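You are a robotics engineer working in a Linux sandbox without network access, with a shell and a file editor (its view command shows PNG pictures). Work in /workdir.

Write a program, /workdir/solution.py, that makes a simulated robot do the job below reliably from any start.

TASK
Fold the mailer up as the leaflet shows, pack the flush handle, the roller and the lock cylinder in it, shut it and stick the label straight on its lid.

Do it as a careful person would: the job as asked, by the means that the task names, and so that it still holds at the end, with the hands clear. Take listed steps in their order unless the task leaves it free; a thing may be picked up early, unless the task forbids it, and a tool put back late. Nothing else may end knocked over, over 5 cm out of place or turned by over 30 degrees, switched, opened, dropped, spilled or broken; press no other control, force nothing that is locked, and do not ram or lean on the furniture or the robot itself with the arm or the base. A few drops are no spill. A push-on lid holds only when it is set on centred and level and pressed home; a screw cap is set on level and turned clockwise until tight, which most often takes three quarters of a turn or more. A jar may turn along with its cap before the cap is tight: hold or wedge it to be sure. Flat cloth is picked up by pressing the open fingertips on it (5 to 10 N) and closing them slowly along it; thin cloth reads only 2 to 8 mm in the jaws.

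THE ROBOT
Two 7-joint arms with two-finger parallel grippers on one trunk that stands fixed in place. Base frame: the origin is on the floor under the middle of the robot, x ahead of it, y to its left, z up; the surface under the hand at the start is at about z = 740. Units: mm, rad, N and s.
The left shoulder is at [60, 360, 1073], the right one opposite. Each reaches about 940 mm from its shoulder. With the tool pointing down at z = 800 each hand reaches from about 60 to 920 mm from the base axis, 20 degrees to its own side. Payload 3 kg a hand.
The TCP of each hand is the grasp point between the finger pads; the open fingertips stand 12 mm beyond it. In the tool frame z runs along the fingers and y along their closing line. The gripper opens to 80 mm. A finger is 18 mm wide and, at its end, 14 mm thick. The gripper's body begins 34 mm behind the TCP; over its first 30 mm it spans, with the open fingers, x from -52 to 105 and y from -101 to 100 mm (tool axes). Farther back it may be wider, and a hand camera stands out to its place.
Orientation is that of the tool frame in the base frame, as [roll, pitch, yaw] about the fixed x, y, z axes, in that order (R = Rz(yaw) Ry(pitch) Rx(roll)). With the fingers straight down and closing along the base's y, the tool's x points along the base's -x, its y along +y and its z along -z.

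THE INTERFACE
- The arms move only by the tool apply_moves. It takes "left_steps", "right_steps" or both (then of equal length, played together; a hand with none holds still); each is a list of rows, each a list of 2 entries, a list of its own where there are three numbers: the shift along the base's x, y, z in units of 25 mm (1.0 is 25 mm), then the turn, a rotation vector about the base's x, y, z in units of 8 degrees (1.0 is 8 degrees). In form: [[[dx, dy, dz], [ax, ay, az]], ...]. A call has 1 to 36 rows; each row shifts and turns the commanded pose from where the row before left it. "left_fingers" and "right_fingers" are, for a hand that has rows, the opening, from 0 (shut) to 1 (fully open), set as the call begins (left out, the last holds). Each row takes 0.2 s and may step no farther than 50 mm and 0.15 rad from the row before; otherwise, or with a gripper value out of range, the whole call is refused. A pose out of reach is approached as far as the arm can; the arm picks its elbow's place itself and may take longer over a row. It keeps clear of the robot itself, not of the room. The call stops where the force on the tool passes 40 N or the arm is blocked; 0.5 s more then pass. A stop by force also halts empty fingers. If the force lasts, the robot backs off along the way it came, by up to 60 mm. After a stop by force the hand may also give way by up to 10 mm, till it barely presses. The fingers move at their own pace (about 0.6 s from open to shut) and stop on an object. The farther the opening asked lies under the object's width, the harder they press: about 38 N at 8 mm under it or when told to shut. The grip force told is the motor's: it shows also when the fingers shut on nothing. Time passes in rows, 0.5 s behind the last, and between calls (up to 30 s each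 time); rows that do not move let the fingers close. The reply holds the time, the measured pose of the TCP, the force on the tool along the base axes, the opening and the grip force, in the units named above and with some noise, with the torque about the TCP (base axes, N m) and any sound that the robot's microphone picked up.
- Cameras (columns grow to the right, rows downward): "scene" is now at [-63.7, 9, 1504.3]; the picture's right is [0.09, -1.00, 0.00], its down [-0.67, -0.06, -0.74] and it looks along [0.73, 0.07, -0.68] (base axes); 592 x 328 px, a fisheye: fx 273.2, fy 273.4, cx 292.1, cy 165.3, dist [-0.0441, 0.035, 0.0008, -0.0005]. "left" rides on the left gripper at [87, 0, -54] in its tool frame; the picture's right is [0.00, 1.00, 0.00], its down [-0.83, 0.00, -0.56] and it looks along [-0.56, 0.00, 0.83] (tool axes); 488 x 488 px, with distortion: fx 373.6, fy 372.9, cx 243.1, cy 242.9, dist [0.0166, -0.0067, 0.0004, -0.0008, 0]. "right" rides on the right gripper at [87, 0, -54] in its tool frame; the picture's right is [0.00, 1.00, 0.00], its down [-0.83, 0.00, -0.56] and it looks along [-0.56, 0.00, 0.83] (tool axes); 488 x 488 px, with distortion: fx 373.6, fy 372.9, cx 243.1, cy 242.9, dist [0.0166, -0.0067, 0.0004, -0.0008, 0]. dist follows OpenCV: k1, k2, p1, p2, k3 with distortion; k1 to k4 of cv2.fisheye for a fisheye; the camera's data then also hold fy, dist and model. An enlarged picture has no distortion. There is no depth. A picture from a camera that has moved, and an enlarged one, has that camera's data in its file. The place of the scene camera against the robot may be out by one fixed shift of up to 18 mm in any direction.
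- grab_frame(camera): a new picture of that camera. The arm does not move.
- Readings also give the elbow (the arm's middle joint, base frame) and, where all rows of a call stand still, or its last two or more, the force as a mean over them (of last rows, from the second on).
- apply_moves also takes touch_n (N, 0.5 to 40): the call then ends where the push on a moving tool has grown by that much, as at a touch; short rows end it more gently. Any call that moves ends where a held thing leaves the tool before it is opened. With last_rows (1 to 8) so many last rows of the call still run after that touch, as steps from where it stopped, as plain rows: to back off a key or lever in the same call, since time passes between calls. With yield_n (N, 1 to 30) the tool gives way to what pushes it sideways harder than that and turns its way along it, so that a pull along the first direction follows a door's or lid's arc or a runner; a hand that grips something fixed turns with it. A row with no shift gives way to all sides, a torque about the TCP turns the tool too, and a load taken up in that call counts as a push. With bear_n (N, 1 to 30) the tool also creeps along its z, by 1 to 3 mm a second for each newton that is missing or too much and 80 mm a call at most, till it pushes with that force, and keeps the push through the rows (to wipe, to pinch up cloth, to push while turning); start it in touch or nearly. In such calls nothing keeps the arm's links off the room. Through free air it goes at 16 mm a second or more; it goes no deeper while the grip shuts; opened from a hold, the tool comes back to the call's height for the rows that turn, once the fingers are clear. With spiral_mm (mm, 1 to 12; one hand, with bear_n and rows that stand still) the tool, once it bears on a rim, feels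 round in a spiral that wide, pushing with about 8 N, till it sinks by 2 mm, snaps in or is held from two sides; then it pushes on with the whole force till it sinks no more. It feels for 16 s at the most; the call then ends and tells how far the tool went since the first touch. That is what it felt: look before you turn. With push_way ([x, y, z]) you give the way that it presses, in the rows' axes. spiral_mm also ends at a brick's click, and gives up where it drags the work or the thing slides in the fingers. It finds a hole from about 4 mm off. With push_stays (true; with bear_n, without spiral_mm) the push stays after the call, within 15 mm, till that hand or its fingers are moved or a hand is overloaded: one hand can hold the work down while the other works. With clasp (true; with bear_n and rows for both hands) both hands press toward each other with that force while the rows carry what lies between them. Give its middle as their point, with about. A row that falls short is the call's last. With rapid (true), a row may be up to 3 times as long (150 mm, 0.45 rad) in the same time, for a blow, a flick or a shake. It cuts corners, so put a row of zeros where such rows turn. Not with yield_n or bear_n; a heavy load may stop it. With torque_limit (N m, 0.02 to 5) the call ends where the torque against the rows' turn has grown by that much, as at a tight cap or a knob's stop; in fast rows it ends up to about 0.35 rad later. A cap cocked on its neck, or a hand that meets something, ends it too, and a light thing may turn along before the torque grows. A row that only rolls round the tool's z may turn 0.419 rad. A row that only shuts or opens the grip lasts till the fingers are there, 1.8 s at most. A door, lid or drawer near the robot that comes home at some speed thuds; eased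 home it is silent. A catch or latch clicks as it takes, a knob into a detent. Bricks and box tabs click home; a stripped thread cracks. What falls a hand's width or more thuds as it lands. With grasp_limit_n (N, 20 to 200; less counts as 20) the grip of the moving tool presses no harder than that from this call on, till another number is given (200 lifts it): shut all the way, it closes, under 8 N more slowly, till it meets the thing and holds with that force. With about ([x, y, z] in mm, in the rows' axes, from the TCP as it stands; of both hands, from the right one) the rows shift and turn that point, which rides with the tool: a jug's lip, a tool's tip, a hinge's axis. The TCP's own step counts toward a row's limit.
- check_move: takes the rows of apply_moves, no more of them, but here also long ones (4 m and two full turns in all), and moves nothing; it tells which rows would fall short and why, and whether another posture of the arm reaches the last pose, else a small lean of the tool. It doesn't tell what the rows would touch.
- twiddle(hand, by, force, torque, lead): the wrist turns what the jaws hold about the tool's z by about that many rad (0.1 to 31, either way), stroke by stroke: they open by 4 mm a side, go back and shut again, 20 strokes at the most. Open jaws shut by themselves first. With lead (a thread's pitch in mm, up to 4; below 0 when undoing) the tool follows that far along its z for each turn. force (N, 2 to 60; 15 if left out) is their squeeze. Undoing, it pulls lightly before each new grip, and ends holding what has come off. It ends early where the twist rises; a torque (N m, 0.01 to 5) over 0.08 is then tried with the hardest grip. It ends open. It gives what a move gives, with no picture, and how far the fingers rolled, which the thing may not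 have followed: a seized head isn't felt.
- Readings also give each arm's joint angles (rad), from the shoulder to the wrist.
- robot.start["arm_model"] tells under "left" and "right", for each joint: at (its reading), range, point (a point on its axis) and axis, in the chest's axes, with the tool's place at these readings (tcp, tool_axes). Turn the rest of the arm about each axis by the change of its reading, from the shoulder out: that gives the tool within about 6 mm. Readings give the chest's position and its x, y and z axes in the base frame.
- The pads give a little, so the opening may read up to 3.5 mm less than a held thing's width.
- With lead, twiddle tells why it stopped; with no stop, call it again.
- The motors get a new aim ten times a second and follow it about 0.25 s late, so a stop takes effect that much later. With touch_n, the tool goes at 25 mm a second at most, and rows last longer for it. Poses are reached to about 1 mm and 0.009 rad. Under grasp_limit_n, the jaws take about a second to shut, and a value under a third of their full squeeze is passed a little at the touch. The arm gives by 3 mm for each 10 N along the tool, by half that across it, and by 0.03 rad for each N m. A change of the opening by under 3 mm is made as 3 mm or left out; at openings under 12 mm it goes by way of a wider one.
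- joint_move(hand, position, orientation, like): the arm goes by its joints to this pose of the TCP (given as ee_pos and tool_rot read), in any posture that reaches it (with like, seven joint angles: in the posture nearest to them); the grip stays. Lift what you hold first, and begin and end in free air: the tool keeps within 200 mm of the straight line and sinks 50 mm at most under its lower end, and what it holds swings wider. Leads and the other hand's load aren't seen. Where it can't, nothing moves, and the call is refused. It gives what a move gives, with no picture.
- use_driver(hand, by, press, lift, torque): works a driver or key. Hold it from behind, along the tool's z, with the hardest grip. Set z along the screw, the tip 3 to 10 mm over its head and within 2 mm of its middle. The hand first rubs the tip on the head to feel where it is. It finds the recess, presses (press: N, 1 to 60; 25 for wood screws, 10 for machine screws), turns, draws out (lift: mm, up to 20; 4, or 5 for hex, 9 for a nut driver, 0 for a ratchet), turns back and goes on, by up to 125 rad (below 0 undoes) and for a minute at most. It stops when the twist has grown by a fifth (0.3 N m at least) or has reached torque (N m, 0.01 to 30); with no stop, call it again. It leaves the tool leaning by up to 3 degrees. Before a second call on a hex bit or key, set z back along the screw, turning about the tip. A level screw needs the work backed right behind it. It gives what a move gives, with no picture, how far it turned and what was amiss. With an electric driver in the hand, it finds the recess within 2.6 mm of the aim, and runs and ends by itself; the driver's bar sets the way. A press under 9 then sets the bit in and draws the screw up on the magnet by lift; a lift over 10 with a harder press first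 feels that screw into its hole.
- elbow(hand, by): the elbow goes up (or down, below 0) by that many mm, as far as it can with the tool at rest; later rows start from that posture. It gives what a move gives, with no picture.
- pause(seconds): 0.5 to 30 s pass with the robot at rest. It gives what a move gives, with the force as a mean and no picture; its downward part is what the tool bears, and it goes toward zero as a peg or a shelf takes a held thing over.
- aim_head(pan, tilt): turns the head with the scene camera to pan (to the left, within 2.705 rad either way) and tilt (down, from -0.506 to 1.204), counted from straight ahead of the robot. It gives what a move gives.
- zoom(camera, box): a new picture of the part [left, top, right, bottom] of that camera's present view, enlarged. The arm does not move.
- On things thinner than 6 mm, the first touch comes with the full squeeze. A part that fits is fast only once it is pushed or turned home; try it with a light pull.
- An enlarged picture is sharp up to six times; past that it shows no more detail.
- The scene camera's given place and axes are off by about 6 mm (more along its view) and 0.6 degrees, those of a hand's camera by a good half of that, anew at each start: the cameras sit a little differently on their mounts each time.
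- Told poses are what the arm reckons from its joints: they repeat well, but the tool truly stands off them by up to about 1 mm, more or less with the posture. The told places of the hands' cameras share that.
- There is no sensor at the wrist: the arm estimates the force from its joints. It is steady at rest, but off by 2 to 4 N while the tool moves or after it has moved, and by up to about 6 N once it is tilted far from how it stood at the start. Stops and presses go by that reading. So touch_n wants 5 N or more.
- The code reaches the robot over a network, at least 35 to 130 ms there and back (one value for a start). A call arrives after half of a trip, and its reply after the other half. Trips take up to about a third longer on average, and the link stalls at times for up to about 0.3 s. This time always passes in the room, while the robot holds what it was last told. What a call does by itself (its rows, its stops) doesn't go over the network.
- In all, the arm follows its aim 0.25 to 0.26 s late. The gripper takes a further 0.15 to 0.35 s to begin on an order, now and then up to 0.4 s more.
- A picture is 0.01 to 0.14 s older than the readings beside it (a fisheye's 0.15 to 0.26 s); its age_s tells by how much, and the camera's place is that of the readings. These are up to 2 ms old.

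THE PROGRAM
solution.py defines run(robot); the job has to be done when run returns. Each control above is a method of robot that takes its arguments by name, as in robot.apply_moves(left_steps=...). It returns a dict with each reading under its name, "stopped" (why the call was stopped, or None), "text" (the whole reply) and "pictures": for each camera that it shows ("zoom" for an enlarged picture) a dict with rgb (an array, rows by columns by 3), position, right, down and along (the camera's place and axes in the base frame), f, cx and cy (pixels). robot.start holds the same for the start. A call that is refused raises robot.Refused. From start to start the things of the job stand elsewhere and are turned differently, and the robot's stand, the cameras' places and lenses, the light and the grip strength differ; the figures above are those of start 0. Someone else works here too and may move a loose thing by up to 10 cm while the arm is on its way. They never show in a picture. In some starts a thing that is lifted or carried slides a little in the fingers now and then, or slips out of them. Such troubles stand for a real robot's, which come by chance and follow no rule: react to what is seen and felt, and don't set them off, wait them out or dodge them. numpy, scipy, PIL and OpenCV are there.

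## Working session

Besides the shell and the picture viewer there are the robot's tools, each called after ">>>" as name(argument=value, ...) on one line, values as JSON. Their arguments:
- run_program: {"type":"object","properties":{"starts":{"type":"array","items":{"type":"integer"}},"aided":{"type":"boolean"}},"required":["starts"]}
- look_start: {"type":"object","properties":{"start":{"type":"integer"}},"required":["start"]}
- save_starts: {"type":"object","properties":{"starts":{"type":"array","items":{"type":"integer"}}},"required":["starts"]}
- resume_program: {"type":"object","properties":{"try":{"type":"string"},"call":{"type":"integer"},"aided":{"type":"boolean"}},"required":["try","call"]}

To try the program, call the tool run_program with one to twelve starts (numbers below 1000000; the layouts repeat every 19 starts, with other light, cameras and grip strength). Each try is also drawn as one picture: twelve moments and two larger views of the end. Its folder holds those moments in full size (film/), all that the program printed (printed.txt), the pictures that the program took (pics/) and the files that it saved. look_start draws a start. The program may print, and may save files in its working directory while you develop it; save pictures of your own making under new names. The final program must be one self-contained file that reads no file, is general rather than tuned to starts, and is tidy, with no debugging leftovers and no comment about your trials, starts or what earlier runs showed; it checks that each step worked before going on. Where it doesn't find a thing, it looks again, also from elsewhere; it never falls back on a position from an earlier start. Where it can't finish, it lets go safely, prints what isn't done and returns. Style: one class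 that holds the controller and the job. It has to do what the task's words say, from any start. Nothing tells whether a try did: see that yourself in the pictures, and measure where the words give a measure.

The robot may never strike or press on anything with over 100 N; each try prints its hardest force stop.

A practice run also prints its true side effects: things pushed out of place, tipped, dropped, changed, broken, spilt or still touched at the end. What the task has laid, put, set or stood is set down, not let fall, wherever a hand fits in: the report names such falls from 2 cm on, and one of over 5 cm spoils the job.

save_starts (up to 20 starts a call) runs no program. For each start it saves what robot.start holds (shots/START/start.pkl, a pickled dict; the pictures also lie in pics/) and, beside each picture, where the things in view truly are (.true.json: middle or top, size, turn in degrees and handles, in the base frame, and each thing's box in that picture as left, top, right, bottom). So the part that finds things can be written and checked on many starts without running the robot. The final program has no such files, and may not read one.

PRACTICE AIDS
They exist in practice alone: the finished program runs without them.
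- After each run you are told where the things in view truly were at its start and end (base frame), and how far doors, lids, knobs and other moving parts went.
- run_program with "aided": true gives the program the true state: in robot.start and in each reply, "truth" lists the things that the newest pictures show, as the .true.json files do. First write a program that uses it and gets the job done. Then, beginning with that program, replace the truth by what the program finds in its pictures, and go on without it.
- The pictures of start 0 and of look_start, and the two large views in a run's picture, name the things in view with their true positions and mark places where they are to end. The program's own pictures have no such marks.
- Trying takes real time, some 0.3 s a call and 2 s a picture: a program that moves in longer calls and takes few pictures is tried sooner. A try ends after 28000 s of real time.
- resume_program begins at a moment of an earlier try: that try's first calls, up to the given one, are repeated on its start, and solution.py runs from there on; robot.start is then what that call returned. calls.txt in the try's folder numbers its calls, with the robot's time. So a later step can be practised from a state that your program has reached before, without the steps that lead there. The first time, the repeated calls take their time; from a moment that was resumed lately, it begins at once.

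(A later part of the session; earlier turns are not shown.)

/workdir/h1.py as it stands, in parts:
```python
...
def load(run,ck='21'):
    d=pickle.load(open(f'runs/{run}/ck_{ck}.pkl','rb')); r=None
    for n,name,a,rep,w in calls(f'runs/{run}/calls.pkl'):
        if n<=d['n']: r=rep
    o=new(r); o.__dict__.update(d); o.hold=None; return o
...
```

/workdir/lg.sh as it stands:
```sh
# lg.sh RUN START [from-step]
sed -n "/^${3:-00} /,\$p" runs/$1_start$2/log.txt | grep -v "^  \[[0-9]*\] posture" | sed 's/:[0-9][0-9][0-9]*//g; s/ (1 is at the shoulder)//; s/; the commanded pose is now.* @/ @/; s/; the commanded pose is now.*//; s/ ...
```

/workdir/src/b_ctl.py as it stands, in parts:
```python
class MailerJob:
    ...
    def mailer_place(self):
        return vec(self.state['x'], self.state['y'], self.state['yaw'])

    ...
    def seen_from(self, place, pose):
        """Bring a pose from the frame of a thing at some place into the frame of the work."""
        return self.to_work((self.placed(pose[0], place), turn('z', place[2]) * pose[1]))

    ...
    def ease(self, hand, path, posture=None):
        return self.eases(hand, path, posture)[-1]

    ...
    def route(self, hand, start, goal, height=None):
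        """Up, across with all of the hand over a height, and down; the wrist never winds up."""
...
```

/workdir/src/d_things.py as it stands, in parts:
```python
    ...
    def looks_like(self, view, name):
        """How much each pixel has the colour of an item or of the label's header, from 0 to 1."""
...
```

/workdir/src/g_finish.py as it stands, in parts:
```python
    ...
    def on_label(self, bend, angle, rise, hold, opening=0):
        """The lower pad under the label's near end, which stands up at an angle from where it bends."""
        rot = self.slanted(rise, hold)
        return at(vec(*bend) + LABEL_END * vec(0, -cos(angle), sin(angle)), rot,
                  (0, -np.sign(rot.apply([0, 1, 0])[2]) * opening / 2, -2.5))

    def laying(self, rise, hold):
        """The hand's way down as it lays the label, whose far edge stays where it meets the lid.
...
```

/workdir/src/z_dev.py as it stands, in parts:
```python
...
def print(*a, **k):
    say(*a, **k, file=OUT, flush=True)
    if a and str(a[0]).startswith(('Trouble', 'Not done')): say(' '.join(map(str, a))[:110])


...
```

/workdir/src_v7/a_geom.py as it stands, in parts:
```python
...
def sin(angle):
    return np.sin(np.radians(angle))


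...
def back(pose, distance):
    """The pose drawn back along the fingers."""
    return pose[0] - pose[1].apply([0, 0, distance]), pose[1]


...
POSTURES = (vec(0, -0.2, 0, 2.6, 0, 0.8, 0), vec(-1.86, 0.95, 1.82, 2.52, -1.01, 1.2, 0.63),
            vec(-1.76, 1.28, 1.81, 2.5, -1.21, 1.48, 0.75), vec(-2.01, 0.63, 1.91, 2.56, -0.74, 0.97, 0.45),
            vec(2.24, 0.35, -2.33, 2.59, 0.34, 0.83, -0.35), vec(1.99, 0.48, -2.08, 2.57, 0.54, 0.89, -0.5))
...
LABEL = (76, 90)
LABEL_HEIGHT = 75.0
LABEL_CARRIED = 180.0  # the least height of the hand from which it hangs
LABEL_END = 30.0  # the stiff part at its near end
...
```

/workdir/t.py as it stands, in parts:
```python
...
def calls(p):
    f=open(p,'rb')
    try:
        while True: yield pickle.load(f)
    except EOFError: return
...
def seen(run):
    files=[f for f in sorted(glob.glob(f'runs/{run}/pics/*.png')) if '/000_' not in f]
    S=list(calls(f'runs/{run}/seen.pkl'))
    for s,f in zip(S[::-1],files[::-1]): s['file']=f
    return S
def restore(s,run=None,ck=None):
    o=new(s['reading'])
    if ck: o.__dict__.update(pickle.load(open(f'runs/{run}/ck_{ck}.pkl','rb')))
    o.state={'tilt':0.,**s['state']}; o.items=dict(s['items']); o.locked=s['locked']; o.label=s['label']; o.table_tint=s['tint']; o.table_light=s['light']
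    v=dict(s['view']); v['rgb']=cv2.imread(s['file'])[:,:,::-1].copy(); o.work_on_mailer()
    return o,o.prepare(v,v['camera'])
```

```bash
cd /workdir && W=230 sh lg.sh 110 3803 01 | head -50; W=230 sh lg.sh 110 3801 01 | head -70
```

```text
01 making room @20 t=25 cpu=2
  [21] label 75.0 [ 353.9 -405.9  273.9] ([354.0, -407.0, 815.0], -86.0, 0, 'rel 141') mine 141.0
  edge 276.0 start [475.6 -73.8 132.9] stage [460. -20. 290.] work [460. -20. -90.] 40
  [25] aside flush handle [444.5 301.3  34.1] [656. 280.  90.] 0
  [40] aside roller [333.9 258.3  95.8] [436. 325.   0.] 35
  [43] locate roller [331.3 261.6  96.1] changed 4 err [-4.7 -2.4] 0
  [54] locate roller [436.  328.5 171.9] changed 8 err [ 1.  -4.5] -0
  [56] look 0.91 moved[0.4 1.8 0.1] err[-0.2 -1.9 -0.1]  
  cages 40 [(13, {'left': ((1, -1), 0), 'right': ((-1, 1), 90)}), (12, {'left': ((1, -1), 0), 'right': ((-1, 1), 90)})]
  [67] STOP stopped in row 23 (left hand): the force on the tool passed its limit at 40 N (the reading @ slide_blank < make_room < my_attempt
        l p[220.  14.  12.] e[48.3 82.5 -0.9] F[ 5.  3. -2.] o8.7 q[-0.6  0.9  1.1  2.6 -1.6  0.8  0.1] | r p[-138.  -79.   13.] e[  29.5 -152.4   -0.1] F[-3. -2. -0.] o0.0 q[ 0.3  0.7  0.1  1.9 -0.1  0.5  0.7]
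  [67] raised at slide_blank < make_room 
Trouble in making room: stopped in row 23 (left hand): the force on the tool passed its limit at 40 N (the readings are from after the stop)
  [74] look 0.91 moved[-0.8 51.9 36.1] err[ 0.1 -1.9  0.2]  
  [76] label 75.0 [ 353.8 -405.9  274.3] ([354.0, -407.0, 815.0], -86.0, 0, 'rel 105') mine 105.2
  edge 276.0 start [475.1 -23.9 169.2] stage [500.  30. 270.] work [460. -10. -90.] 22
  [80] aside lock cylinder [555.  306.2 114.9] [576. 305.  90.] 0
  [83] locate lock cylinder [550.1 307.3 113.7] changed 5 err [-0.9  0.3] -0
  [94] aside roller [439.1 326.7 172.3] [736. 305.  90.] 0
  [112] look 0.90 moved[-0.1  1.9 -0.2] err[-0.1 -2.   0.2]  
  cages 22 [(3, {'left': ((1, -1), 270), 'right': ((-1, 1), 90)})]
  [123] STOP stopped in row 7 (left hand): the force on the tool passed its limit at 40 N (the readings @ slide_blank < make_room < my_attempt
        l p[181. -48.  12.] e[13.7 25.4 -0.9] F[ 3.  0. -2.] o0.0 q[-0.6  1.2  1.2  2.6 -1.7  1.  -1.2] | r p[-177.   22.   14.] e[-10.1 -52.    1.2] F[-2. -1.  0.] o0.0 q[ 0.3  0.8  0.1  1.8 -0.2  0.6  0.5]
  [123] raised at slide_blank < make_room 
Trouble in making room: stopped in row 7 (left hand): the force on the tool passed its limit at 40 N (the readings are from after the stop)
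  [130] look 0.89 moved[ 1.1  9.  12.8] err[-1.1 -2.1  0.6]  
  [131] label 75.0 [ 353.7 -405.9  274.1] ([354.0, -407.0, 815.0], -86.0, 0, 'rel 92') mine 91.5
  edge 276.0 start [ 474.9  -17.1 -177.4] stage [500.  30. -90.] work [460. -10. -90.] 19
  [136] look 0.91 moved[ 1.1  2.1 -0.6] err[-0.9 -1.9  0.6]  
  cages 19 [(18, {'left': ((-1, -1), 0), 'right': ((1, 1), 180)}), (15, {'left': ((-1, -1), 0), 'right': ((1, 1), 180)})]
  [138] suit right 0.50 True [303. -97. 812.] suit < <genexpr> < slide_blank < make_room
  [141] suit right 0.50 True [303. -97. 812.] slide_blank
  [147] STOP stopped in row 5 (right hand): the force on the tool passed its limit at 40 N (the reading @ slide_blank < make_room < my_attempt
        l p[-161. -102.   13.] e[ 10.8 -33.2  -0.2] F[ 1. -0. -2.] o0.0 q[-0.5  1.3  1.1  1.8 -1.3  1.1 -0.3] | r p[160.  86.  12.] e[-12.   17.4  -0.8] F[-0. -2.  1.] o0.0 q[ 0.6  0.4  0.   2.8 -0.5  0.  -0.6]
  [147] raised at slide_blank < make_room 
Trouble in making room: stopped in row 5 (right hand): the force on the tool passed its limit at 40 N (the readings are from after the stop)
  [152] look 0.83 moved[-0.1  9.9  8.4] err[-0.2 -2.4 -0.1]  
  [153] label 75.0 [ 353.6 -406.1  274.2] ([354.0, -407.0, 815.0], -86.0, 0, 'rel 83') mine 83.3
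  edge 276.0 start [ 474.8   -9.4 -169.1] stage [500.  30. -90.] work [460. -10. -90.] 17
  [158] look 0.89 moved[0.2 2.4 0.1] err[ 0.1 -2.5 -0.1]  
  cages 17 [(16, {'left': ((-1, -1), 0), 'right': ((1, 1), 270)}), (15, {'left': ((-1, -1), 0), 'right': ((1, 1), 270)})]
  [161] suit right 0.42 True [ 322. -118.  812.] suit < <genexpr> < slide_blank < make_room
  [164] suit right 0.42 True [ 322. -118.  812.] slide_blank
  [173] ! right hand out of reach, approached as far as the arm can: row 3 (row 3: joint 7 at its end; short by 23.0 mm and 0.122 rad) park < slide_blank < make_room < my_attempt
  [173] ease right 0.07 [-0.9  1.6  1.5  2.1 -1.6  1.5 -3.6] park < slide_blank < make_room < my_attempt
  [176] look 0.88 moved[ 0.  0. -1.] err[ 0.9 -1.4  0.2]  
  [177] look 0.86 moved[-0.9  1.4 -0.2] err[ 0.4 -1.4  0.1]  
02 creasing the right inner wall @177 t=232 cpu=27
  [197] look 0.89 moved[ 0.6 -3.6 -0.1] err[ 0.2 -1.1  0.1]  Rinner=92(+4)
03 creasing the left inner wall @197 t=282 cpu=28
01 making room @20 t=26 cpu=2
  [21] label 75.0 [ 479.  -367.9  277.7] ([480.0, -371.0, 815.0], -82.0, 0, 'rel -30') mine -30.0
  edge 228.0 start [396.  -65.9 -52.3] stage [372.  30. -90.] work [412.  30. -90.] 9
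  [25] aside lock cylinder [359.4 150.3  79. ] [508. 300. 150.] 0
  [40] aside flush handle [278.5 241.7  55.8] [288. 285.  60.] 35
  [43] unreachable left: row 6 (row 6: joint 1 at its end; short by 42.0 mm and 0.0 rad; another posture of the 
  [45] unreachable left: row 6 (row 6: joint 1 at its end; short by 45.0 mm and 0.0 rad; another posture of the 
  [46] unreachable left: row 6 (row 6: joint 1 at its end; short by 45.0 mm and 0.0 rad; another posture of the 
  [48] unreachable left: row 6 (row 6: joint 1 at its end; short by 45.0 mm and 0.0 rad; another posture of the 
  [48] suit left -0.77 False [254. 205. 839.] pick < set_aside
  [49] ! left hand out of reach, approached as far as the arm can: row 22 (row 22: joint 1 at its end; short by 16.0 mm and 0.0 rad) go < travel < pick < set_aside
  [49] raised at go < travel < pick < set_aside 
Trouble in making room: a hand fell short of its way
  [52] look 0.91 moved[ 0.  -0.1  0.3] err[-0.  -0.  -0.3]  
  [53] label 75.0 [ 478.8 -367.9  277.5] ([480.0, -371.0, 815.0], -82.0, 0, 'rel -30') mine -30.2
  edge 228.0 start [396.  -66.  -52.3] stage [372.  30. -90.] work [412.  30. -90.] 9
  [57] aside flush handle [278.1 241.7  55.5] [288. 285.  60.] 35
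  [58] suit left -0.65 True [303. 278. 839.] pick < set_aside
  [60] locate flush handle [276.4 246.4  56.4] changed 5 err [-0.6  3.4] 0
  [68] ease left 0.04 [ 2.2  0.7 -0.9  3.   1.1  0.1 -1.9] carry < my_carry < set_aside < clear_way
  [69] ease left 0.40 [ 1.9  0.7 -0.6  3.   1.2  0.  -1.9] set_down < set_aside < clear_way < make_room
  [71] ! left hand out of reach, approached as far as the arm can: row 5 (row 5: joint 1, 4 at its end; short by 11.0 mm and 0.0 rad) let_go < set_aside < clear_way < make_room
  [71] raised at let_go < set_aside < clear_way < make_room 
Trouble in making room: a hand fell short of its way
  [73] ease left 0.43 [ 1.6  1.  -1.8  2.5  1.   1.3 -0.9] park < get_clear < my_attempt
  [74] look 0.93 moved[0.  0.  0.3] err[ 0.5 -0.3 -0.3]  
  [75] label 75.0 [ 478.9 -368.   277.8] ([480.0, -371.0, 815.0], -82.0, 0, 'rel -30') mine -29.9
  [95] raised at seek < seek_item < find_things < make_room 
Trouble in making room: the roller is not in sight
  [97] look 0.92 moved[-0.5  0.3  0.3] err[ 0.1 -0.3 -0.3]  
  [98] label 75.0 [ 478.9 -367.9  277.4] ([480.0, -371.0, 815.0], -82.0, 0, 'rel -30') mine -30.4
  edge 228.0 start [396.1 -66.3 -52.3] stage [372.  30. -90.] work [412.  30. -90.] 9
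  [103] look 0.92 moved[-0.1  0.3  0.3] err[ 0.3 -0.2 -0.3]  
  cages 9 [(6, {'left': ((-1, 1), 90), 'right': ((1, -1), 270)}), (3, {'left': ((-1, 1), 90), 'right': ((1, -1), 270)})]
  [107] suit right 0.67 True [ 440. -249.  812.] suit < <genexpr> < slide_blank < make_room
  [110] suit right 0.67 True [ 440. -249.  812.] slide_blank
  [119] ! left hand out of reach, approached as far as the arm can: row 5 (row 5: joint 7 at its end; short by 12.0 mm and 0.087 rad) park < slide_blank < make_room < my_attempt
  [119] ease left 0.04 [-1.3  1.3  1.5  2.6 -1.5  1.3 -3.6] park < slide_blank < make_room < my_attempt
  [122] look 0.93 moved[-1.5 -0.5  0.6] err[ 0.4 -0.   0. ]  
  cages 3 [(2, {'left': ((-1, 1), 0), 'right': ((1, -1), 180)}), (2, {'left': ((-1, -1), 180), 'right': ((1, 1), 0)})]
  [125] suit right 0.42 True [ 335. -181.  812.] suit < <genexpr> < slide_blank < make_room
  [128] suit right 0.42 True [ 335. -181.  812.] slide_blank
  [129] ease right 0.41 [ 0.7  0.  -0.1  2.9  0.1  0.2 -2.8] go < travel < slide_blank
  [136] ease right 0.36 [ 1.1  0.  -0.3  3.   0.   0.2 -2.4] slide_blank < make_room < my_attempt
  [138] look 0.90 moved[0. 0. 1.] err[-0.4 -0.8 -0. ]  
  [139] look 0.93 moved[0.4 0.8 0. ] err[-0.2 -0.5 -0. ]  
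02 creasing the right inner wall @139 t=212 cpu=21
  [140] suit right 0.46 True [ 376. -232.  765.] raise_flap
  [142] suit left 0.39 True [367. 291. 764.] raise_flap
  [145] STOP stopped in row 5 (left hand): the force on the tool passed its limit at 40 N (the readings @ raise_flap < crease_inner_wall < my_attempt
        l p[-261.    1.   13.] e[  1.4   0.9 -10.7] F[-2. -0. -2.] o20.0 q[ 0.2  0.3 -0.   2.9 -0.2 -0.1  0.4] | r p[262.   1.  13.] e[  1.4   1.1 -12.9] F[-0. -0. -1.] o20.0 q[ 0.4  0.3 -0.   2.8  0.  -0.   0.4]
  [145] raised at raise_flap < crease_inner_wall 
Trouble in creasing the right inner wall: stopped in row 5 (left hand): the force on the tool passed its limit at 40 N (the readings are from after the stop)
  [147] ease left 0.32 [ 0.   0.1  0.2  3.  -0.1  0.1  0.3] get_clear < my_attempt
  [148] ease right 0.45 [ 0.4  0.1 -0.   2.9 -0.   0.1  0.4] get_clear < my_attempt
  [150] look 0.89 moved[0.2 0.5 0. ] err[-0.4 -0.8 -0. ]  Rinner=0(+1)
  [151] suit right 0.46 True [ 376. -232.  765.] raise_flap
  [152] suit left 0.38 True [367. 291. 764.] raise_flap
  [166] ease left 0.43 [-0.1 -0.   0.3  3.   0.   0.2  0.2] let_go < raise_flap < crease_inner_wall < my_attempt
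  [168] look 0.90 moved[ 0.4 -3.2  0. ] err[-0.1  0.2  0.1]  
  FAULT mailer belief [-43.7  28.3]
03 creasing the left inner wall @168 t=271 cpu=22
  [170] suit left 0.49 True [402. 310. 765.] raise_flap
  [174] NOT unmoved [ 345.7   54.5 -102.5] [372.0, 26.0, -89.0] unmoved < raise_flap < crease_inner_wall
  [178] look 0.92 moved[ 26.3 -28.5  13.5] err[-0.2 -0.   0.1]  
  [178] raised at raise_flap < crease_inner_wall 
Trouble in creasing the left inner wall: the mailer has been moved
  [180] look 0.93 moved[ 0.2  0.  -0.1] err[-0.3  0.   0.1]  Linner=0(+0)
  [182] suit left 0.38 True [367. 287. 765.] raise_flap
  [190] ease left 0.40 [ 0.2  0.2  0.   2.9 -0.1  0.   0.4] raise_flap < crease_inner_wall < my_attempt
```

```bash
cd /workdir && cat c2.py; python3 c2.py 110_start3800 692 716 right | cut -c1-220; ls runs/110_start3800/pics | sed -n 1,400p | tr '\n' ' ' | cut -c1-3000; grep -h "  hold" runs/109_*/log.txt runs/110_*/log.txt | sort | uniq -c
```

```text
import sys
from t import *
run=sys.argv[1]; a,b=int(sys.argv[2]),int(sys.argv[3])
for n,name,k,r,w in calls(f'runs/{run}/calls.pkl'):
    if a<=n<=b:
        print(n,name,len(k.get('left_steps',[])),{x:round(k[x]*80) for x in k if 'fingers' in x},'|',' | '.join('%s %s o%.1f F%s'%(h[0],np.round(r[h+'_ee_pos']),r[h+'_opening'],np.round(r[h+'_force'])) for h in (sys.argv[4:] or ['left'])),(r['stopped'] or '')[:50],w[:50])
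693 apply_moves 19 {'right_fingers': 80} | r [ 329. -433.  847.] o80.0 F[ 4. -1.  1.]  go:568 < peel_label:1895 < put_label_on:1937 < my_
695 apply_moves 7 {} | r [ 342. -409.  819.] o80.0 F[ 3.  1. -0.]  peel_label:1902 < put_label_on:1937 < my_attempt:2
696 apply_moves 10 {} | r [ 351. -410.  844.] o80.0 F[0. 1. 2.]  peel_label:1903 < put_label_on:1937 < my_attempt:2
697 apply_moves 4 {'right_fingers': 68} | r [ 346. -410.  843.] o68.0 F[2. 1. 1.] stopped in row 4 (right hand): the force on the to peel_label:1905 < put_label_on:1937 < my_attempt:2
698 apply_moves 3 {} | r [ 346. -410.  843.] o68.0 F[2. 1. 3.]  get_clear:2008 < my_attempt:2245
699 apply_moves 19 {} | r [ 480. -426.  981.] o68.0 F[1. 2. 0.]  park:582 < get_clear:2013 < my_attempt:2245
704 apply_moves 19 {'right_fingers': 80} | r [ 338. -437.  848.] o80.0 F[4. 1. 1.]  go:568 < peel_label:1895 < put_label_on:1937 < my_
706 apply_moves 7 {} | r [ 354. -412.  818.] o80.0 F[3. 0. 1.]  peel_label:1902 < put_label_on:1937 < my_attempt:2
707 apply_moves 10 {} | r [ 362. -414.  844.] o80.0 F[3. 1. 0.]  peel_label:1903 < put_label_on:1937 < my_attempt:2
708 apply_moves 4 {'right_fingers': 68} | r [ 357. -414.  843.] o68.0 F[3. 2. 0.]  peel_label:1905 < put_label_on:1937 < my_attempt:2
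709 apply_moves 4 {'right_fingers': 56} | r [ 353. -413.  842.] o56.1 F[3. 2. 0.]  peel_label:1905 < put_label_on:1937 < my_attempt:2
710 apply_moves 3 {'right_fingers': 44} | r [ 351. -412.  844.] o44.1 F[2. 0. 1.]  peel_label:1905 < put_label_on:1937 < my_attempt:2
711 apply_moves 3 {'right_fingers': 30} | r [ 347. -412.  843.] o30.0 F[3. 1. 0.]  peel_label:1905 < put_label_on:1937 < my_attempt:2
712 apply_moves 4 {'right_fingers': 14} | r [ 341. -411.  842.] o14.1 F[4. 1. 1.]  peel_label:1905 < put_label_on:1937 < my_attempt:2
713 apply_moves 5 {'right_fingers': 0} | r [ 340. -410.  842.] o0.0 F[ 4. -0.  1.]  peel_label:1907 < put_label_on:1937 < my_attempt:2
714 apply_moves 19 {'right_fingers': 0} | r [ 371. -416.  931.] o0.0 F[3. 1. 0.]  peel_label:1908 < put_label_on:1937 < my_attempt:2
715 apply_moves 3 {} | r [ 371. -416.  931.] o0.0 F[3. 1. 0.]  get_clear:2008 < my_attempt:2245
716 apply_moves 18 {} | r [ 480. -426.  980.] o0.0 F[0. 2. 3.]  park:582 < get_clear:2013 < my_attempt:2245
000_left.json 000_left.png 000_right.json 000_right.png 000_scene.json 000_scene.png 003_scene.json 003_scene.png 006_left.json 006_left.png 010_left.json 010_left.png 015_right.json 015_right.png 018_right.json 018_right.png 021_zoom.json 021_zoom.png 022_zoom.json 022_zoom.png 023_zoom.json 023_zoom.png 024_zoom.json 024_zoom.png 025_scene.json 025_scene.png 026_zoom.json 026_zoom.png 027_zoom.json 027_zoom.png 028_zoom.json 028_zoom.png 032_left.json 032_left.png 034_left.json 034_left.png 045_left.json 045_left.png 052_left.json 052_left.png 054_left.json 054_left.png 065_left.json 065_left.png 072_left.json 072_left.png 074_zoom.json 074_zoom.png 078_left.json 078_left.png 080_zoom.json 080_zoom.png 084_left.json 084_left.png 086_zoom.json 086_zoom.png 090_left.json 090_left.png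 092_zoom.json 092_zoom.png 096_left.json 096_left.png 098_zoom.json 098_zoom.png 102_left.json 102_left.png 104_zoom.json 104_zoom.png 106_zoom.json 106_zoom.png 107_zoom.json 107_zoom.png 108_scene.json 108_scene.png 109_zoom.json 109_zoom.png 110_zoom.json 110_zoom.png 111_zoom.json 111_zoom.png 114_left.json 114_left.png 117_zoom.json 117_zoom.png 120_left.json 120_left.png 123_zoom.json 123_zoom.png 126_left.json 126_left.png 128_left.json 128_left.png 131_zoom.json 131_zoom.png 134_left.json 134_left.png 136_zoom.json 136_zoom.png 140_left.json 140_left.png 142_zoom.json 142_zoom.png 145_left.json 145_left.png 148_zoom.json 148_zoom.png 150_zoom.json 150_zoom.png 151_zoom.json 151_zoom.png 152_scene.json 152_scene.png 153_zoom.json 153_zoom.png 154_zoom.json 154_zoom.png 155_zoom.json 155_zoom.png 158_left.json 158_left.png 160_left.json 160_left.png 163_zoom.json 163_zoom.png 166_left.json 166_left.png 168_left.json 168_left.png 179_left.json 179_left.png 181_zoom.json 181_zoom.png 182_zoom.json 182_zoom.png 192_zoom.json 192_zoom.png 204_zoom.json 204_zoom.png 205_zoom.json 205_zoom.png 210_zoom.json 210_zoom.png 227_zoom.json 227_zoom.png 231_zoom.json 231_zoom.png 248_zoom.json 248_zoom.png 255_zoom.json 255_zoom.png 267_zoom.json 267_zoom.png 271_zoom.json 271_zoom.png 287_zoom.json 287_zoom.png 291_zoom.json 291_zoom.png 308_zoom.json 308_zoom.png 311_zoom.json 311_zoom.png 323_zoom.json 323_zoom.png 328_zoom.json 328_zoom.png 346_zoom.json 346_zoom.png 349_zoom.json 349_zoom.png 368_zoom.json 368_zoom.png 372_zoom.json 372_zoom.png 391_zoom.json 391_zoom.png 395_zoom.json 395_zoom.png 410_zoom.json 410_zoom.png 444_zoom.json 444_zoom.png 448_zoom.json 448_zoom.png 484_zoom.json 484_zoom.png 487_zoom.json 487_zoom.png 504_left.json 504_left.png 507_zoom.json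 507_zoom.png 510_zoom.json 510_zoom.png 523_zoom.json 523_zoom.png 528_zoom.json 528_zoom.png 540_zoom.json 540_zoom.png 543_left.json 543_left.png 546_left.json 546_left.png 548_left.json 548_left.png 555_zoom.json 555_zoom.png 563_left.json 563_left.png 565_zoom.json 565_zoom.png 568_left.json 568_left.png 570_zoom.json 570_zoom.png 573_left.json 573_left.png 575_zoom.json 575_zoom.png 578_left.json 
      9   hold (0, 1)
      1   hold (20, 1)
      1   hold (25, -1)
     13   hold (45, -1)
```

```bash
cd /workdir && cat t.py; cat > h4.py <<'EOF'
from t import *
for run in sorted(glob.glob('runs/10[6-9]_start*')+glob.glob('runs/11*_start*')):
    try: cs=calls(run+'/calls.pkl')
    except Exception: continue
    out=[]
    for n,name,k,r,w in cs:
        if w.startswith('peel_label') and k.get('touch_n')==12:
            R=Rotation.from_euler('xyz',r['right_tool_rot']); y=R.apply([0,1,0]); z=R.apply([0,0,1])
            rise=np.degrees(np.arccos(abs(y[2]))); sw=np.degrees(np.arccos(min(1,-z[2]/sin(rise))))
            out.append('%d/%d/%d p%s'%(round(rise),round(sw),np.sign(R.apply([1,0,0])[2]),np.round(r['right_ee_pos'][:2])))
    if out: print(run[5:],'L%d'%(int(run.split('start')[1])%19),out, 'Not done' in open(run+'/log.txt').read())
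EOF
python3 h4.py; cat h1.py
```

```text
from off import *
def calls(p):
    f=open(p,'rb')
    try:
        while True: yield pickle.load(f)
    except EOFError: return
if __name__=='__main__':
  for k in (0,1,4,5):
    st=pickle.load(open(f'shots/{k}/start.pkl','rb')); o=new(st); o.arms=st['arm_model']; o.chest=vec(*st['chest position'])
    prev=st
    print('start',k)
    for n,name,a,r,w in calls(f'runs/089_start{k}/calls.pkl'):
        if name=='apply_moves':
            for h in HANDS:
                steps=a[h+'_steps']
                if np.abs(np.array(steps)).sum()<0.1: continue
                o.reading=prev; p,R=o.measured(h); poses=[]
                for d,t in steps: p=p+25*np.array(d); R=Rotation.from_rotvec(8*np.array(t),degrees=True)*R; poses.append((p,R))
                q,e=o.follow(h,vec(*prev[h+'_joint angles']),poses); qt=vec(*r[h+'_joint angles'])
                if np.abs(q-qt).max()>0.12: print(n,h[0],np.round(prev[h+'_joint angles'],1),'->',qt.round(1),'pred',q.round(1),'e %.2f'%e,'dt %.1f/%.1f'%(r['time']-prev['time'],len(steps)*.2+.6))
        prev=r
def seen(run):
    files=[f for f in sorted(glob.glob(f'runs/{run}/pics/*.png')) if '/000_' not in f]
    S=list(calls(f'runs/{run}/seen.pkl'))
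    for s,f in zip(S[::-1],files[::-1]): s['file']=f
    return S
def restore(s,run=None,ck=None):
    o=new(s['reading'])
    if ck: o.__dict__.update(pickle.load(open(f'runs/{run}/ck_{ck}.pkl','rb')))
    o.state={'tilt':0.,**s['state']}; o.items=dict(s['items']); o.locked=s['locked']; o.label=s['label']; o.table_tint=s['tint']; o.table_light=s['light']
    v=dict(s['view']); v['rgb']=cv2.imread(s['file'])[:,:,::-1].copy(); o.work_on_mailer()
    return o,o.prepare(v,v['camera'])
106_start1974 L17 ['48/25/1 p[ 457. -437.]'] False
107_start1974 L17 ['48/45/1 p[ 456. -437.]'] False
108_start1974 L17 ['48/45/1 p[ 456. -436.]'] False
109_start3000 L17 ['48/45/1 p[ 456. -437.]'] False
109_start3001 L18 ['48/0/-1 p[ 595. -451.]'] False
109_start3002 L0 ['68/45/1 p[ 335. -409.]', '68/45/1 p[ 334. -410.]', '68/45/1 p[ 334. -409.]', '67/45/1 p[ 335. -408.]', '68/45/1 p[ 334. -409.]', '68/45/1 p[ 336. -408.]'] True
109_start3004 L2 ['48/0/-1 p[ 617. -456.]'] False
109_start3005 L3 ['58/45/1 p[ 329. -406.]'] False
109_start3007 L5 ['48/45/1 p[ 450. -434.]'] False
109_start3009 L7 ['48/0/1 p[ 578. -315.]'] False
109_start3011 L9 ['48/45/1 p[ 378. -522.]'] False
109_start3012 L10 ['48/0/1 p[ 630. -437.]'] False
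109_start3014 L12 ['48/45/1 p[ 400. -384.]'] False
109_start3016 L14 ['48/45/1 p[ 382. -492.]'] False
110_start3800 L0 ['68/45/1 p[ 342. -409.]', '68/45/1 p[ 354. -412.]', '58/45/1 p[ 365. -414.]', '48/45/1 p[ 373. -415.]', '48/45/1 p[ 385. -415.]'] True
110_start3801 L1 ['48/25/1 p[ 464. -371.]'] False
110_start3803 L3 ['68/45/1 p[ 345. -417.]'] False
110_start3804 L4 ['48/20/-1 p[ 482. -434.]'] False
110_start3806 L6 ['48/45/1 p[ 461. -464.]'] False
110_start3807 L7 ['48/0/1 p[ 585. -314.]'] False
110_start3808 L8 ['48/0/1 p[ 590. -497.]'] False
110_start3810 L10 ['48/0/1 p[ 640. -440.]'] False
110_start3811 L11 ['48/45/1 p[ 397. -535.]'] False
110_start3813 L13 ['48/45/1 p[ 387. -415.]'] False
110_start3815 L15 ['48/1/-1 p[ 562. -391.]'] True
from t import *
import re
runs="093_start38 098_start191 098_start401 098_start2112 093_start42 098_start632 093_start25 098_start900 098_start1547 098_start2289 103_start2499 093_start30 103_start2501 103_start2502 098_start1819 103_start2504 093_start35 098_start1974 103_start2507 103_start2506 103_start2490".split()
def load(run,ck='21'):
    d=pickle.load(open(f'runs/{run}/ck_{ck}.pkl','rb')); r=None
    for n,name,a,rep,w in calls(f'runs/{run}/calls.pkl'):
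        if n<=d['n']: r=rep
    o=new(r); o.__dict__.update(d); o.hold=None; return o
if __name__=='__main__':
  for run in runs[int(sys.argv[1])::2]:
    o=load(run)
    def on_end(rise, hold, share, opening, dy=0, dz=0):
        bend = (0, LABEL_END - LABEL[1] / 2 + dy, LABEL_HEIGHT + dz)
        return o.seen_from(o.label, o.on_label(bend, share * rise, rise, hold, opening))
    def path(rise, hold):
        under = on_end(rise, hold, 0, 80, -4, -10)
        return [back(under, 45), under, *(on_end(rise, hold, 1, 0, *shift) for shift in ((0, 0), (1, 12), (6, 30), (18, 55), (32, 90)))]
    res=[]; t0=time.time()
    for rise in (48,58,68):
      for hold in HOLDS:
        for k,p in enumerate(POSTURES):
          best=(-99,0)
          e0=o.ease('right',path(rise,hold),p)
          if e0>0.2:
            for lr in (52,64):
              P=path(rise,hold); L=o.laying(lr,hold); o.hold=hold; W=P+o.route('right',P[-1],L[0])+L[1:]; o.hold=None
              best=max(best,(o.ease('right',W,p),lr))
          res.append((best[0],e0,rise,hold,k,best[1]))
    res.sort(key=lambda r:-min(r[0],.8)+r[2]/100)
    print(run,int(run.split('start')[1])%19,'m',o.mailer_place().round(),'l',o.label.round(),'%.0fs'%(time.time()-t0))
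    print('    ',' | '.join('%.2f(%.2f) r%d %s p%d l%d'%r for r in res[:4]), 'n>.5:',sum(r[0]>.5 for r in res))
```

```bash
cd /workdir && cat > h5.py <<'EOF'
from t import *
S=[s for s in seen('110_start3800') if s['view']['n']>=690 and s['view']['camera']=='right']
print([(s['view']['n'],s['file'][-14:]) for s in S])
ims=[cv2.imread(s['file']) for s in S]
while len(ims)%3: ims.append(0*ims[0])
cv2.imwrite('v.png',np.vstack([np.hstack(ims[i:i+3]) for i in range(0,len(ims),3)]))
EOF
python3 h5.py; python3 c2.py 110_start3800 722 733 right | cut -c1-150;  python3 c2.py 110_start3800 755 766 right | cut -c1-150; python3 c2.py 110_start3800 788 799 right | cut -c1-150; echo; grep -n "label" runs/110_start3803/log.txt | tail -8 | cut -c1-200
```

```text
[(694, '/753_right.png'), (705, '/764_right.png'), (723, '/782_right.png'), (756, '/816_right.png'), (789, '/850_right.png')]
722 apply_moves 19 {'right_fingers': 80} | r [ 348. -437.  851.] o79.6 F[3. 0. 2.]  go:568 < peel_label:1895 < put_label_on:1937 < my_
724 apply_moves 7 {} | r [ 365. -414.  825.] o79.6 F[2. 0. 1.]  peel_label:1902 < put_label_on:1937 < my_attempt:2
725 apply_moves 10 {} | r [ 370. -414.  846.] o80.0 F[-1.  1. -6.]  peel_label:1903 < put_label_on:1937 < my_attempt:2
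726 apply_moves 4 {'right_fingers': 68} | r [ 366. -413.  844.] o69.3 F[-1.  1. -5.]  peel_label:1905 < put_label_on:1937 < my_attempt:2
727 apply_moves 4 {'right_fingers': 56} | r [ 361. -413.  843.] o57.8 F[-2.  3. -4.]  peel_label:1905 < put_label_on:1937 < my_attempt:2
728 apply_moves 3 {'right_fingers': 44} | r [ 359. -412.  843.] o45.1 F[-5.  2. -4.]  peel_label:1905 < put_label_on:1937 < my_attempt:2
729 apply_moves 4 {'right_fingers': 30} | r [ 356. -412.  842.] o31.3 F[-2.  2. -5.]  peel_label:1905 < put_label_on:1937 < my_attempt:2
730 apply_moves 4 {'right_fingers': 14} | r [ 349. -411.  839.] o15.8 F[-6.  1. -2.]  peel_label:1905 < put_label_on:1937 < my_attempt:2
731 apply_moves 5 {'right_fingers': 0} | r [ 345. -410.  839.] o9.7 F[-13.   6.   7.]  peel_label:1907 < put_label_on:1937 < my_attempt:2
732 apply_moves 19 {'right_fingers': 0} | r [ 352. -412.  857.] o0.0 F[0. 2. 1.] stopped in row 5 (right hand): the held thing left peel_label:1908 < 
733 apply_moves 3 {} | r [ 352. -412.  857.] o0.0 F[1. 1. 1.]  get_clear:2008 < my_attempt:2245
755 apply_moves 19 {'right_fingers': 80} | r [ 351. -437.  854.] o80.0 F[3. 1. 2.]  go:568 < peel_label:1895 < put_label_on:1937 < my_
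757 apply_moves 7 {} | r [ 373. -415.  831.] o80.0 F[ 4.  1. -0.]  peel_label:1902 < put_label_on:1937 < my_attempt:2
758 apply_moves 9 {} | r [ 378. -415.  850.] o80.0 F[-1.  2. -7.]  peel_label:1903 < put_label_on:1937 < my_attempt:2
759 apply_moves 4 {'right_fingers': 68} | r [ 373. -414.  848.] o69.3 F[-3.  2. -6.]  peel_label:1905 < put_label_on:1937 < my_attempt:2
760 apply_moves 4 {'right_fingers': 56} | r [ 369. -413.  845.] o57.8 F[-2.  2. -4.]  peel_label:1905 < put_label_on:1937 < my_attempt:2
761 apply_moves 3 {'right_fingers': 44} | r [ 366. -414.  844.] o45.1 F[-3.  2. -3.]  peel_label:1905 < put_label_on:1937 < my_attempt:2
762 apply_moves 4 {'right_fingers': 30} | r [ 363. -413.  842.] o31.5 F[-4.  2. -4.]  peel_label:1905 < put_label_on:1937 < my_attempt:2
763 apply_moves 4 {'right_fingers': 14} | r [ 358. -412.  838.] o15.8 F[-3.  2. -3.]  peel_label:1905 < put_label_on:1937 < my_attempt:2
764 apply_moves 5 {'right_fingers': 0} | r [ 354. -412.  835.] o9.4 F[-1.  2. -3.] stopped in row 3 (right hand): the force on the to peel_label:1907 
765 apply_moves 19 {'right_fingers': 0} | r [ 390. -417.  927.] o0.0 F[2. 1. 2.]  peel_label:1908 < put_label_on:1937 < my_attempt:2
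766 apply_moves 3 {} | r [ 390. -417.  927.] o0.0 F[3. 1. 2.]  get_clear:2008 < my_attempt:2245
788 apply_moves 19 {'right_fingers': 80} | r [ 362. -436.  854.] o80.0 F[3. 2. 1.]  go:568 < peel_label:1895 < put_label_on:1937 < my_
790 apply_moves 7 {} | r [ 385. -415.  831.] o80.0 F[2. 1. 1.]  peel_label:1902 < put_label_on:1937 < my_attempt:2
791 apply_moves 9 {} | r [ 390. -415.  850.] o80.0 F[-2.  1. -8.]  peel_label:1903 < put_label_on:1937 < my_attempt:2
792 apply_moves 4 {'right_fingers': 68} | r [ 386. -414.  847.] o69.3 F[-2.  5. -4.]  peel_label:1905 < put_label_on:1937 < my_attempt:2
793 apply_moves 4 {'right_fingers': 56} | r [ 382. -414.  845.] o57.8 F[-2.  1. -5.]  peel_label:1905 < put_label_on:1937 < my_attempt:2
794 apply_moves 3 {'right_fingers': 44} | r [ 379. -413.  844.] o45.1 F[-3.  2. -3.]  peel_label:1905 < put_label_on:1937 < my_attempt:2
795 apply_moves 4 {'right_fingers': 30} | r [ 376. -413.  841.] o31.5 F[-4.  1. -4.]  peel_label:1905 < put_label_on:1937 < my_attempt:2
796 apply_moves 4 {'right_fingers': 14} | r [ 371. -412.  837.] o15.8 F[-1.  0. -6.]  peel_label:1905 < put_label_on:1937 < my_attempt:2
797 apply_moves 5 {'right_fingers': 0} | r [ 367. -411.  836.] o9.4 F[-6.  2.  3.]  peel_label:1907 < put_label_on:1937 < my_attempt:2
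798 apply_moves 19 {'right_fingers': 0} | r [ 373. -413.  857.] o0.0 F[ 3.  0. -0.] stopped in row 6 (right hand): the held thing left peel_label:1908
799 apply_moves 3 {} | r [ 373. -413.  857.] o0.0 F[ 3.  0. -1.]  get_clear:2008 < my_attempt:2245

124:  [615] label 60.5 [451.1 -41.5 262.2] (array([18.8, -3. , 60. ]), -98.0, 2, 'rel 0') mine -0.5
126:22 pressing the label down @616 t=1196 cpu=59
127:  [617] label 60.5 [451.7 -41.3 262.2] (array([17.1, -0.9, 60. ]), -98.0, 2, 'rel 0') mine 0.2
129:  [623] STOP stopped in row 5 (right hand): the force on the tool changed by as much as was asked; the  @ press_label:1955 < my_attempt:2245
131:  [626] STOP stopped in row 5 (right hand): the force on the tool changed by as much as was asked; the  @ press_label:1955 < my_attempt:2245
133:  [629] STOP stopped in row 5 (right hand): the force on the tool changed by as much as was asked; the  @ press_label:1955 < my_attempt:2245
135:  [632] STOP stopped in row 5 (right hand): the force on the tool changed by as much as was asked; the  @ press_label:1955 < my_attempt:2245
137:  [635] STOP stopped in row 5 (right hand): the force on the tool changed by as much as was asked; the  @ press_label:1955 < my_attempt:2245
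```

View /workdir/v.png

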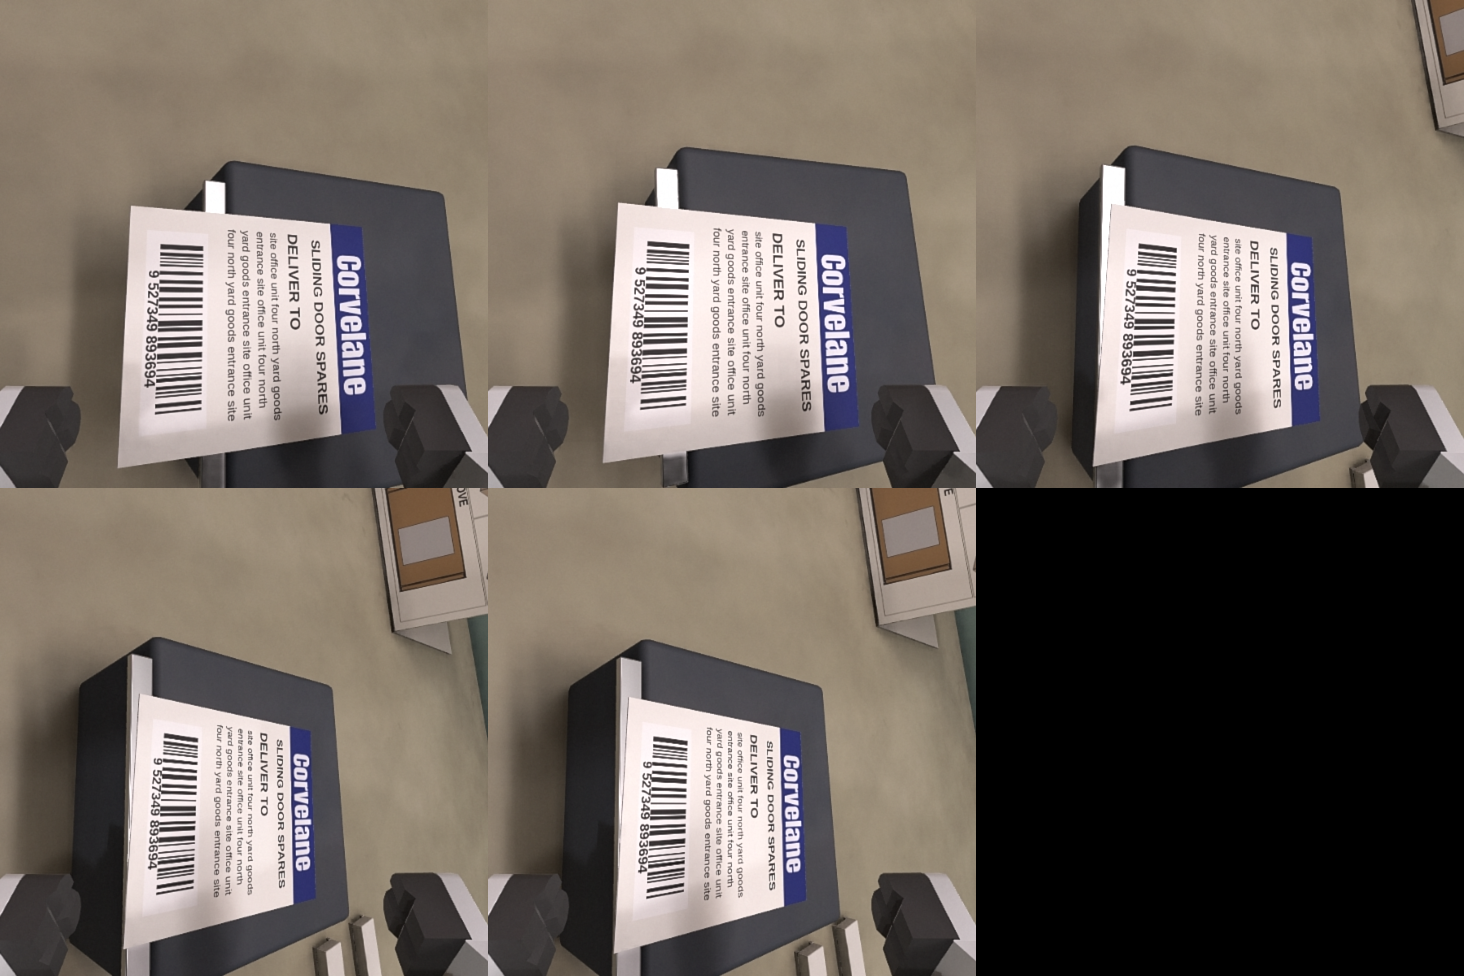

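```bash
cd /workdir && cat > h6.py <<'EOF'
from h1 import *
for run in sys.argv[1:]:
    o=load(run); S=[s for s in seen(run) if 'peel_label' in s['where']]
    def on_end(rise, hold, share, opening, dy=0, dz=0):
        bend = (0, LABEL_END - LABEL[1] / 2 + dy, LABEL_HEIGHT + dz)
        return o.seen_from(o.label, o.on_label(bend, share * rise, rise, hold, opening))
    def path(rise, hold):
        under = on_end(rise, hold, 0, 80, -4, -10)
        return [back(under, 45), under, *(on_end(rise, hold, 1, 0, *shift) for shift in ((0, 0), (1, 12), (6, 30), (18, 55), (32, 90)))]
    print(run,o.label,o.mailer_place())
    for hand,holds in (('right',((0,1),(20,1),(45,1),(0,-1),(25,-1),(45,-1),(52,-1),(-25,-1),(-45,-1),(-25,1),(-45,1))),('left',((0,1),(-25,1),(-45,1),(0,-1),(-25,-1),(-45,-1)))):
      for hold in holds:
        line=[]
        for rise in (48,53,58,68):
          best=(-9,0,0,0)
          for k,p in enumerate(POSTURES):
            e0=o.ease(hand,path(rise,hold),p)
            if e0>0.:
              for lr in (52,64):
                P=path(rise,hold); L=o.laying(lr,hold); W=P+o.route(hand,P[-1],L[0],LABEL_CARRIED)+L[1:]
                best=max(best,(o.ease(hand,W,p),e0,k,lr))
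          line.append('%5.2f(%.2f) p%d l%d'%best)
        print('  ',hand,hold,' | '.join(line))
EOF
export OMP_NUM_THREADS=1; (python3 h6.py 110_start3800 > /tmp/a.txt & python3 h6.py 110_start3803 > /tmp/b.txt; wait); cat /tmp/a.txt /tmp/b.txt
```

```text
110_start3800 [ 362.21 -404.41  264.19] [430.66 -26.55 -92.57]
   right (0, 1) -9.00(0.00) p0 l0 | -9.00(0.00) p0 l0 | -9.00(0.00) p0 l0 | -9.00(0.00) p0 l0
   right (20, 1) -9.00(0.00) p0 l0 | -9.00(0.00) p0 l0 | -9.00(0.00) p0 l0 | -9.00(0.00) p0 l0
   right (45, 1) -9.00(0.00) p0 l0 | -9.00(0.00) p0 l0 | -9.00(0.00) p0 l0 |  0.25(0.25) p0 l64
   right (0, -1) -9.00(0.00) p0 l0 | -9.00(0.00) p0 l0 | -9.00(0.00) p0 l0 | -9.00(0.00) p0 l0
   right (25, -1) -9.00(0.00) p0 l0 | -9.00(0.00) p0 l0 | -9.00(0.00) p0 l0 | -9.00(0.00) p0 l0
   right (45, -1) -9.00(0.00) p0 l0 |  0.12(0.12) p5 l64 |  0.25(0.25) p5 l64 |  0.63(0.63) p5 l64
   right (52, -1)  0.52(0.52) p5 l64 |  0.62(0.62) p5 l52 |  0.74(0.74) p5 l52 |  0.96(0.96) p0 l64
   right (-25, -1) -9.00(0.00) p0 l0 | -9.00(0.00) p0 l0 | -9.00(0.00) p0 l0 | -9.00(0.00) p0 l0
   right (-45, -1) -9.00(0.00) p0 l0 | -9.00(0.00) p0 l0 | -9.00(0.00) p0 l0 | -0.77(0.06) p5 l64
   right (-25, 1) -9.00(0.00) p0 l0 | -9.00(0.00) p0 l0 | -9.00(0.00) p0 l0 | -9.00(0.00) p0 l0
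   right (-45, 1) -9.00(0.00) p0 l0 | -9.00(0.00) p0 l0 | -9.00(0.00) p0 l0 | -9.00(0.00) p0 l0
   left (0, 1) -9.00(0.00) p0 l0 | -9.00(0.00) p0 l0 | -9.00(0.00) p0 l0 | -9.00(0.00) p0 l0
   left (-25, 1) -9.00(0.00) p0 l0 | -9.00(0.00) p0 l0 | -9.00(0.00) p0 l0 | -9.00(0.00) p0 l0
   left (-45, 1) -9.00(0.00) p0 l0 | -1.07(0.19) p3 l64 |  0.09(0.09) p0 l64 | -1.04(0.30) p3 l64
   left (0, -1) -9.00(0.00) p0 l0 | -1.27(0.03) p2 l64 | -9.00(0.00) p0 l0 |  0.21(0.21) p2 l64
   left (-25, -1)  0.82(0.82) p2 l64 |  0.84(0.84) p2 l64 |  0.85(0.85) p2 l64 |  0.87(0.87) p2 l64
   left (-45, -1)  0.94(0.94) p2 l64 |  0.75(0.75) p2 l64 |  0.74(0.86) p1 l64 |  0.73(0.76) p1 l64
110_start3803 [ 353.59 -406.05  274.18] [457.36 -20.73 -97.32]
   right (0, 1) -9.00(0.00) p0 l0 | -9.00(0.00) p0 l0 | -9.00(0.00) p0 l0 | -9.00(0.00) p0 l0
   right (20, 1) -9.00(0.00) p0 l0 | -9.00(0.00) p0 l0 | -9.00(0.00) p0 l0 | -9.00(0.00) p0 l0
   right (45, 1) -9.00(0.00) p0 l0 |  0.00(0.00) p0 l64 |  0.25(0.25) p0 l64 |  0.28(0.28) p0 l64
   right (0, -1) -9.00(0.00) p0 l0 | -9.00(0.00) p0 l0 | -9.00(0.00) p0 l0 |  0.11(0.22) p0 l52
   right (25, -1) -9.00(0.00) p0 l0 | -9.00(0.00) p0 l0 | -9.00(0.00) p0 l0 | -9.00(0.00) p0 l0
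   right (45, -1)  0.53(0.53) p5 l64 |  0.62(0.62) p5 l64 |  0.73(0.73) p5 l52 |  0.69(0.87) p0 l64
   right (52, -1)  0.91(0.94) p0 l64 |  0.91(1.00) p0 l64 |  0.91(1.00) p0 l64 |  0.91(1.00) p0 l64
   right (-25, -1) -9.00(0.00) p0 l0 | -9.00(0.00) p0 l0 | -9.00(0.00) p0 l0 | -9.00(0.00) p0 l0
   right (-45, -1) -9.00(0.00) p0 l0 | -9.00(0.00) p0 l0 | -9.00(0.00) p0 l0 | -9.00(0.00) p0 l0
   right (-25, 1) -9.00(0.00) p0 l0 | -9.00(0.00) p0 l0 | -9.00(0.00) p0 l0 | -9.00(0.00) p0 l0
   right (-45, 1) -9.00(0.00) p0 l0 | -9.00(0.00) p0 l0 | -9.00(0.00) p0 l0 | -9.00(0.00) p0 l0
   left (0, 1) -9.00(0.00) p0 l0 | -9.00(0.00) p0 l0 | -9.00(0.00) p0 l0 | -9.00(0.00) p0 l0
   left (-25, 1) -9.00(0.00) p0 l0 | -9.00(0.00) p0 l0 | -9.00(0.00) p0 l0 | -9.00(0.00) p0 l0
   left (-45, 1) -9.00(0.00) p0 l0 | -9.00(0.00) p0 l0 |  0.02(0.02) p3 l64 | -9.00(0.00) p0 l0
   left (0, -1) -9.00(0.00) p0 l0 | -9.00(0.00) p0 l0 | -9.00(0.00) p0 l0 | -9.00(0.00) p0 l0
   left (-25, -1)  0.62(0.62) p2 l64 |  0.66(0.66) p2 l64 |  0.70(0.70) p2 l64 |  0.75(0.75) p2 l64
   left (-45, -1)  0.86(0.96) p2 l52 |  0.85(0.99) p2 l52 |  0.86(1.00) p2 l52 |  0.82(0.82) p2 l64
```

```bash
cd /workdir && cat > h7.py <<'EOF'
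from t import *
run='110_start3800'
S=[s for s in seen(run) if s['where'].startswith('locate') and s['view']['camera']=='left']
ims=[]
for s in S:
    if s['view']['n'] in (59,61,107,109,136,138,154,514,515,516) or (55<s['view']['n']<66) or 512<s['view']['n']<518:
        o,v=restore(s,run,'02'); im=o.looks_like(v,'roller')
        print(s['view']['n'],s['items'].get('roller'),s['tint'],s['light'])
        ims.append(np.vstack([v['rgb'][:,:,::-1],np.dstack([np.uint8(im*255)]*2+[np.uint8(v['hidden'])*120+np.uint8(im*135)])]))
cv2.imwrite('v.png',cv2.resize(np.hstack(ims[:5]),None,fx=.7,fy=.7))
EOF
python3 h7.py
```

```text
Traceback (most recent call last):
  File "/workdir/h7.py", line 10, in <module>
    cv2.imwrite('v.png',cv2.resize(np.hstack(ims[:5]),None,fx=.7,fy=.7))
                                   ~~~~~~~~~^^^^^^^^^
ValueError: need at least one array to concatenate
```

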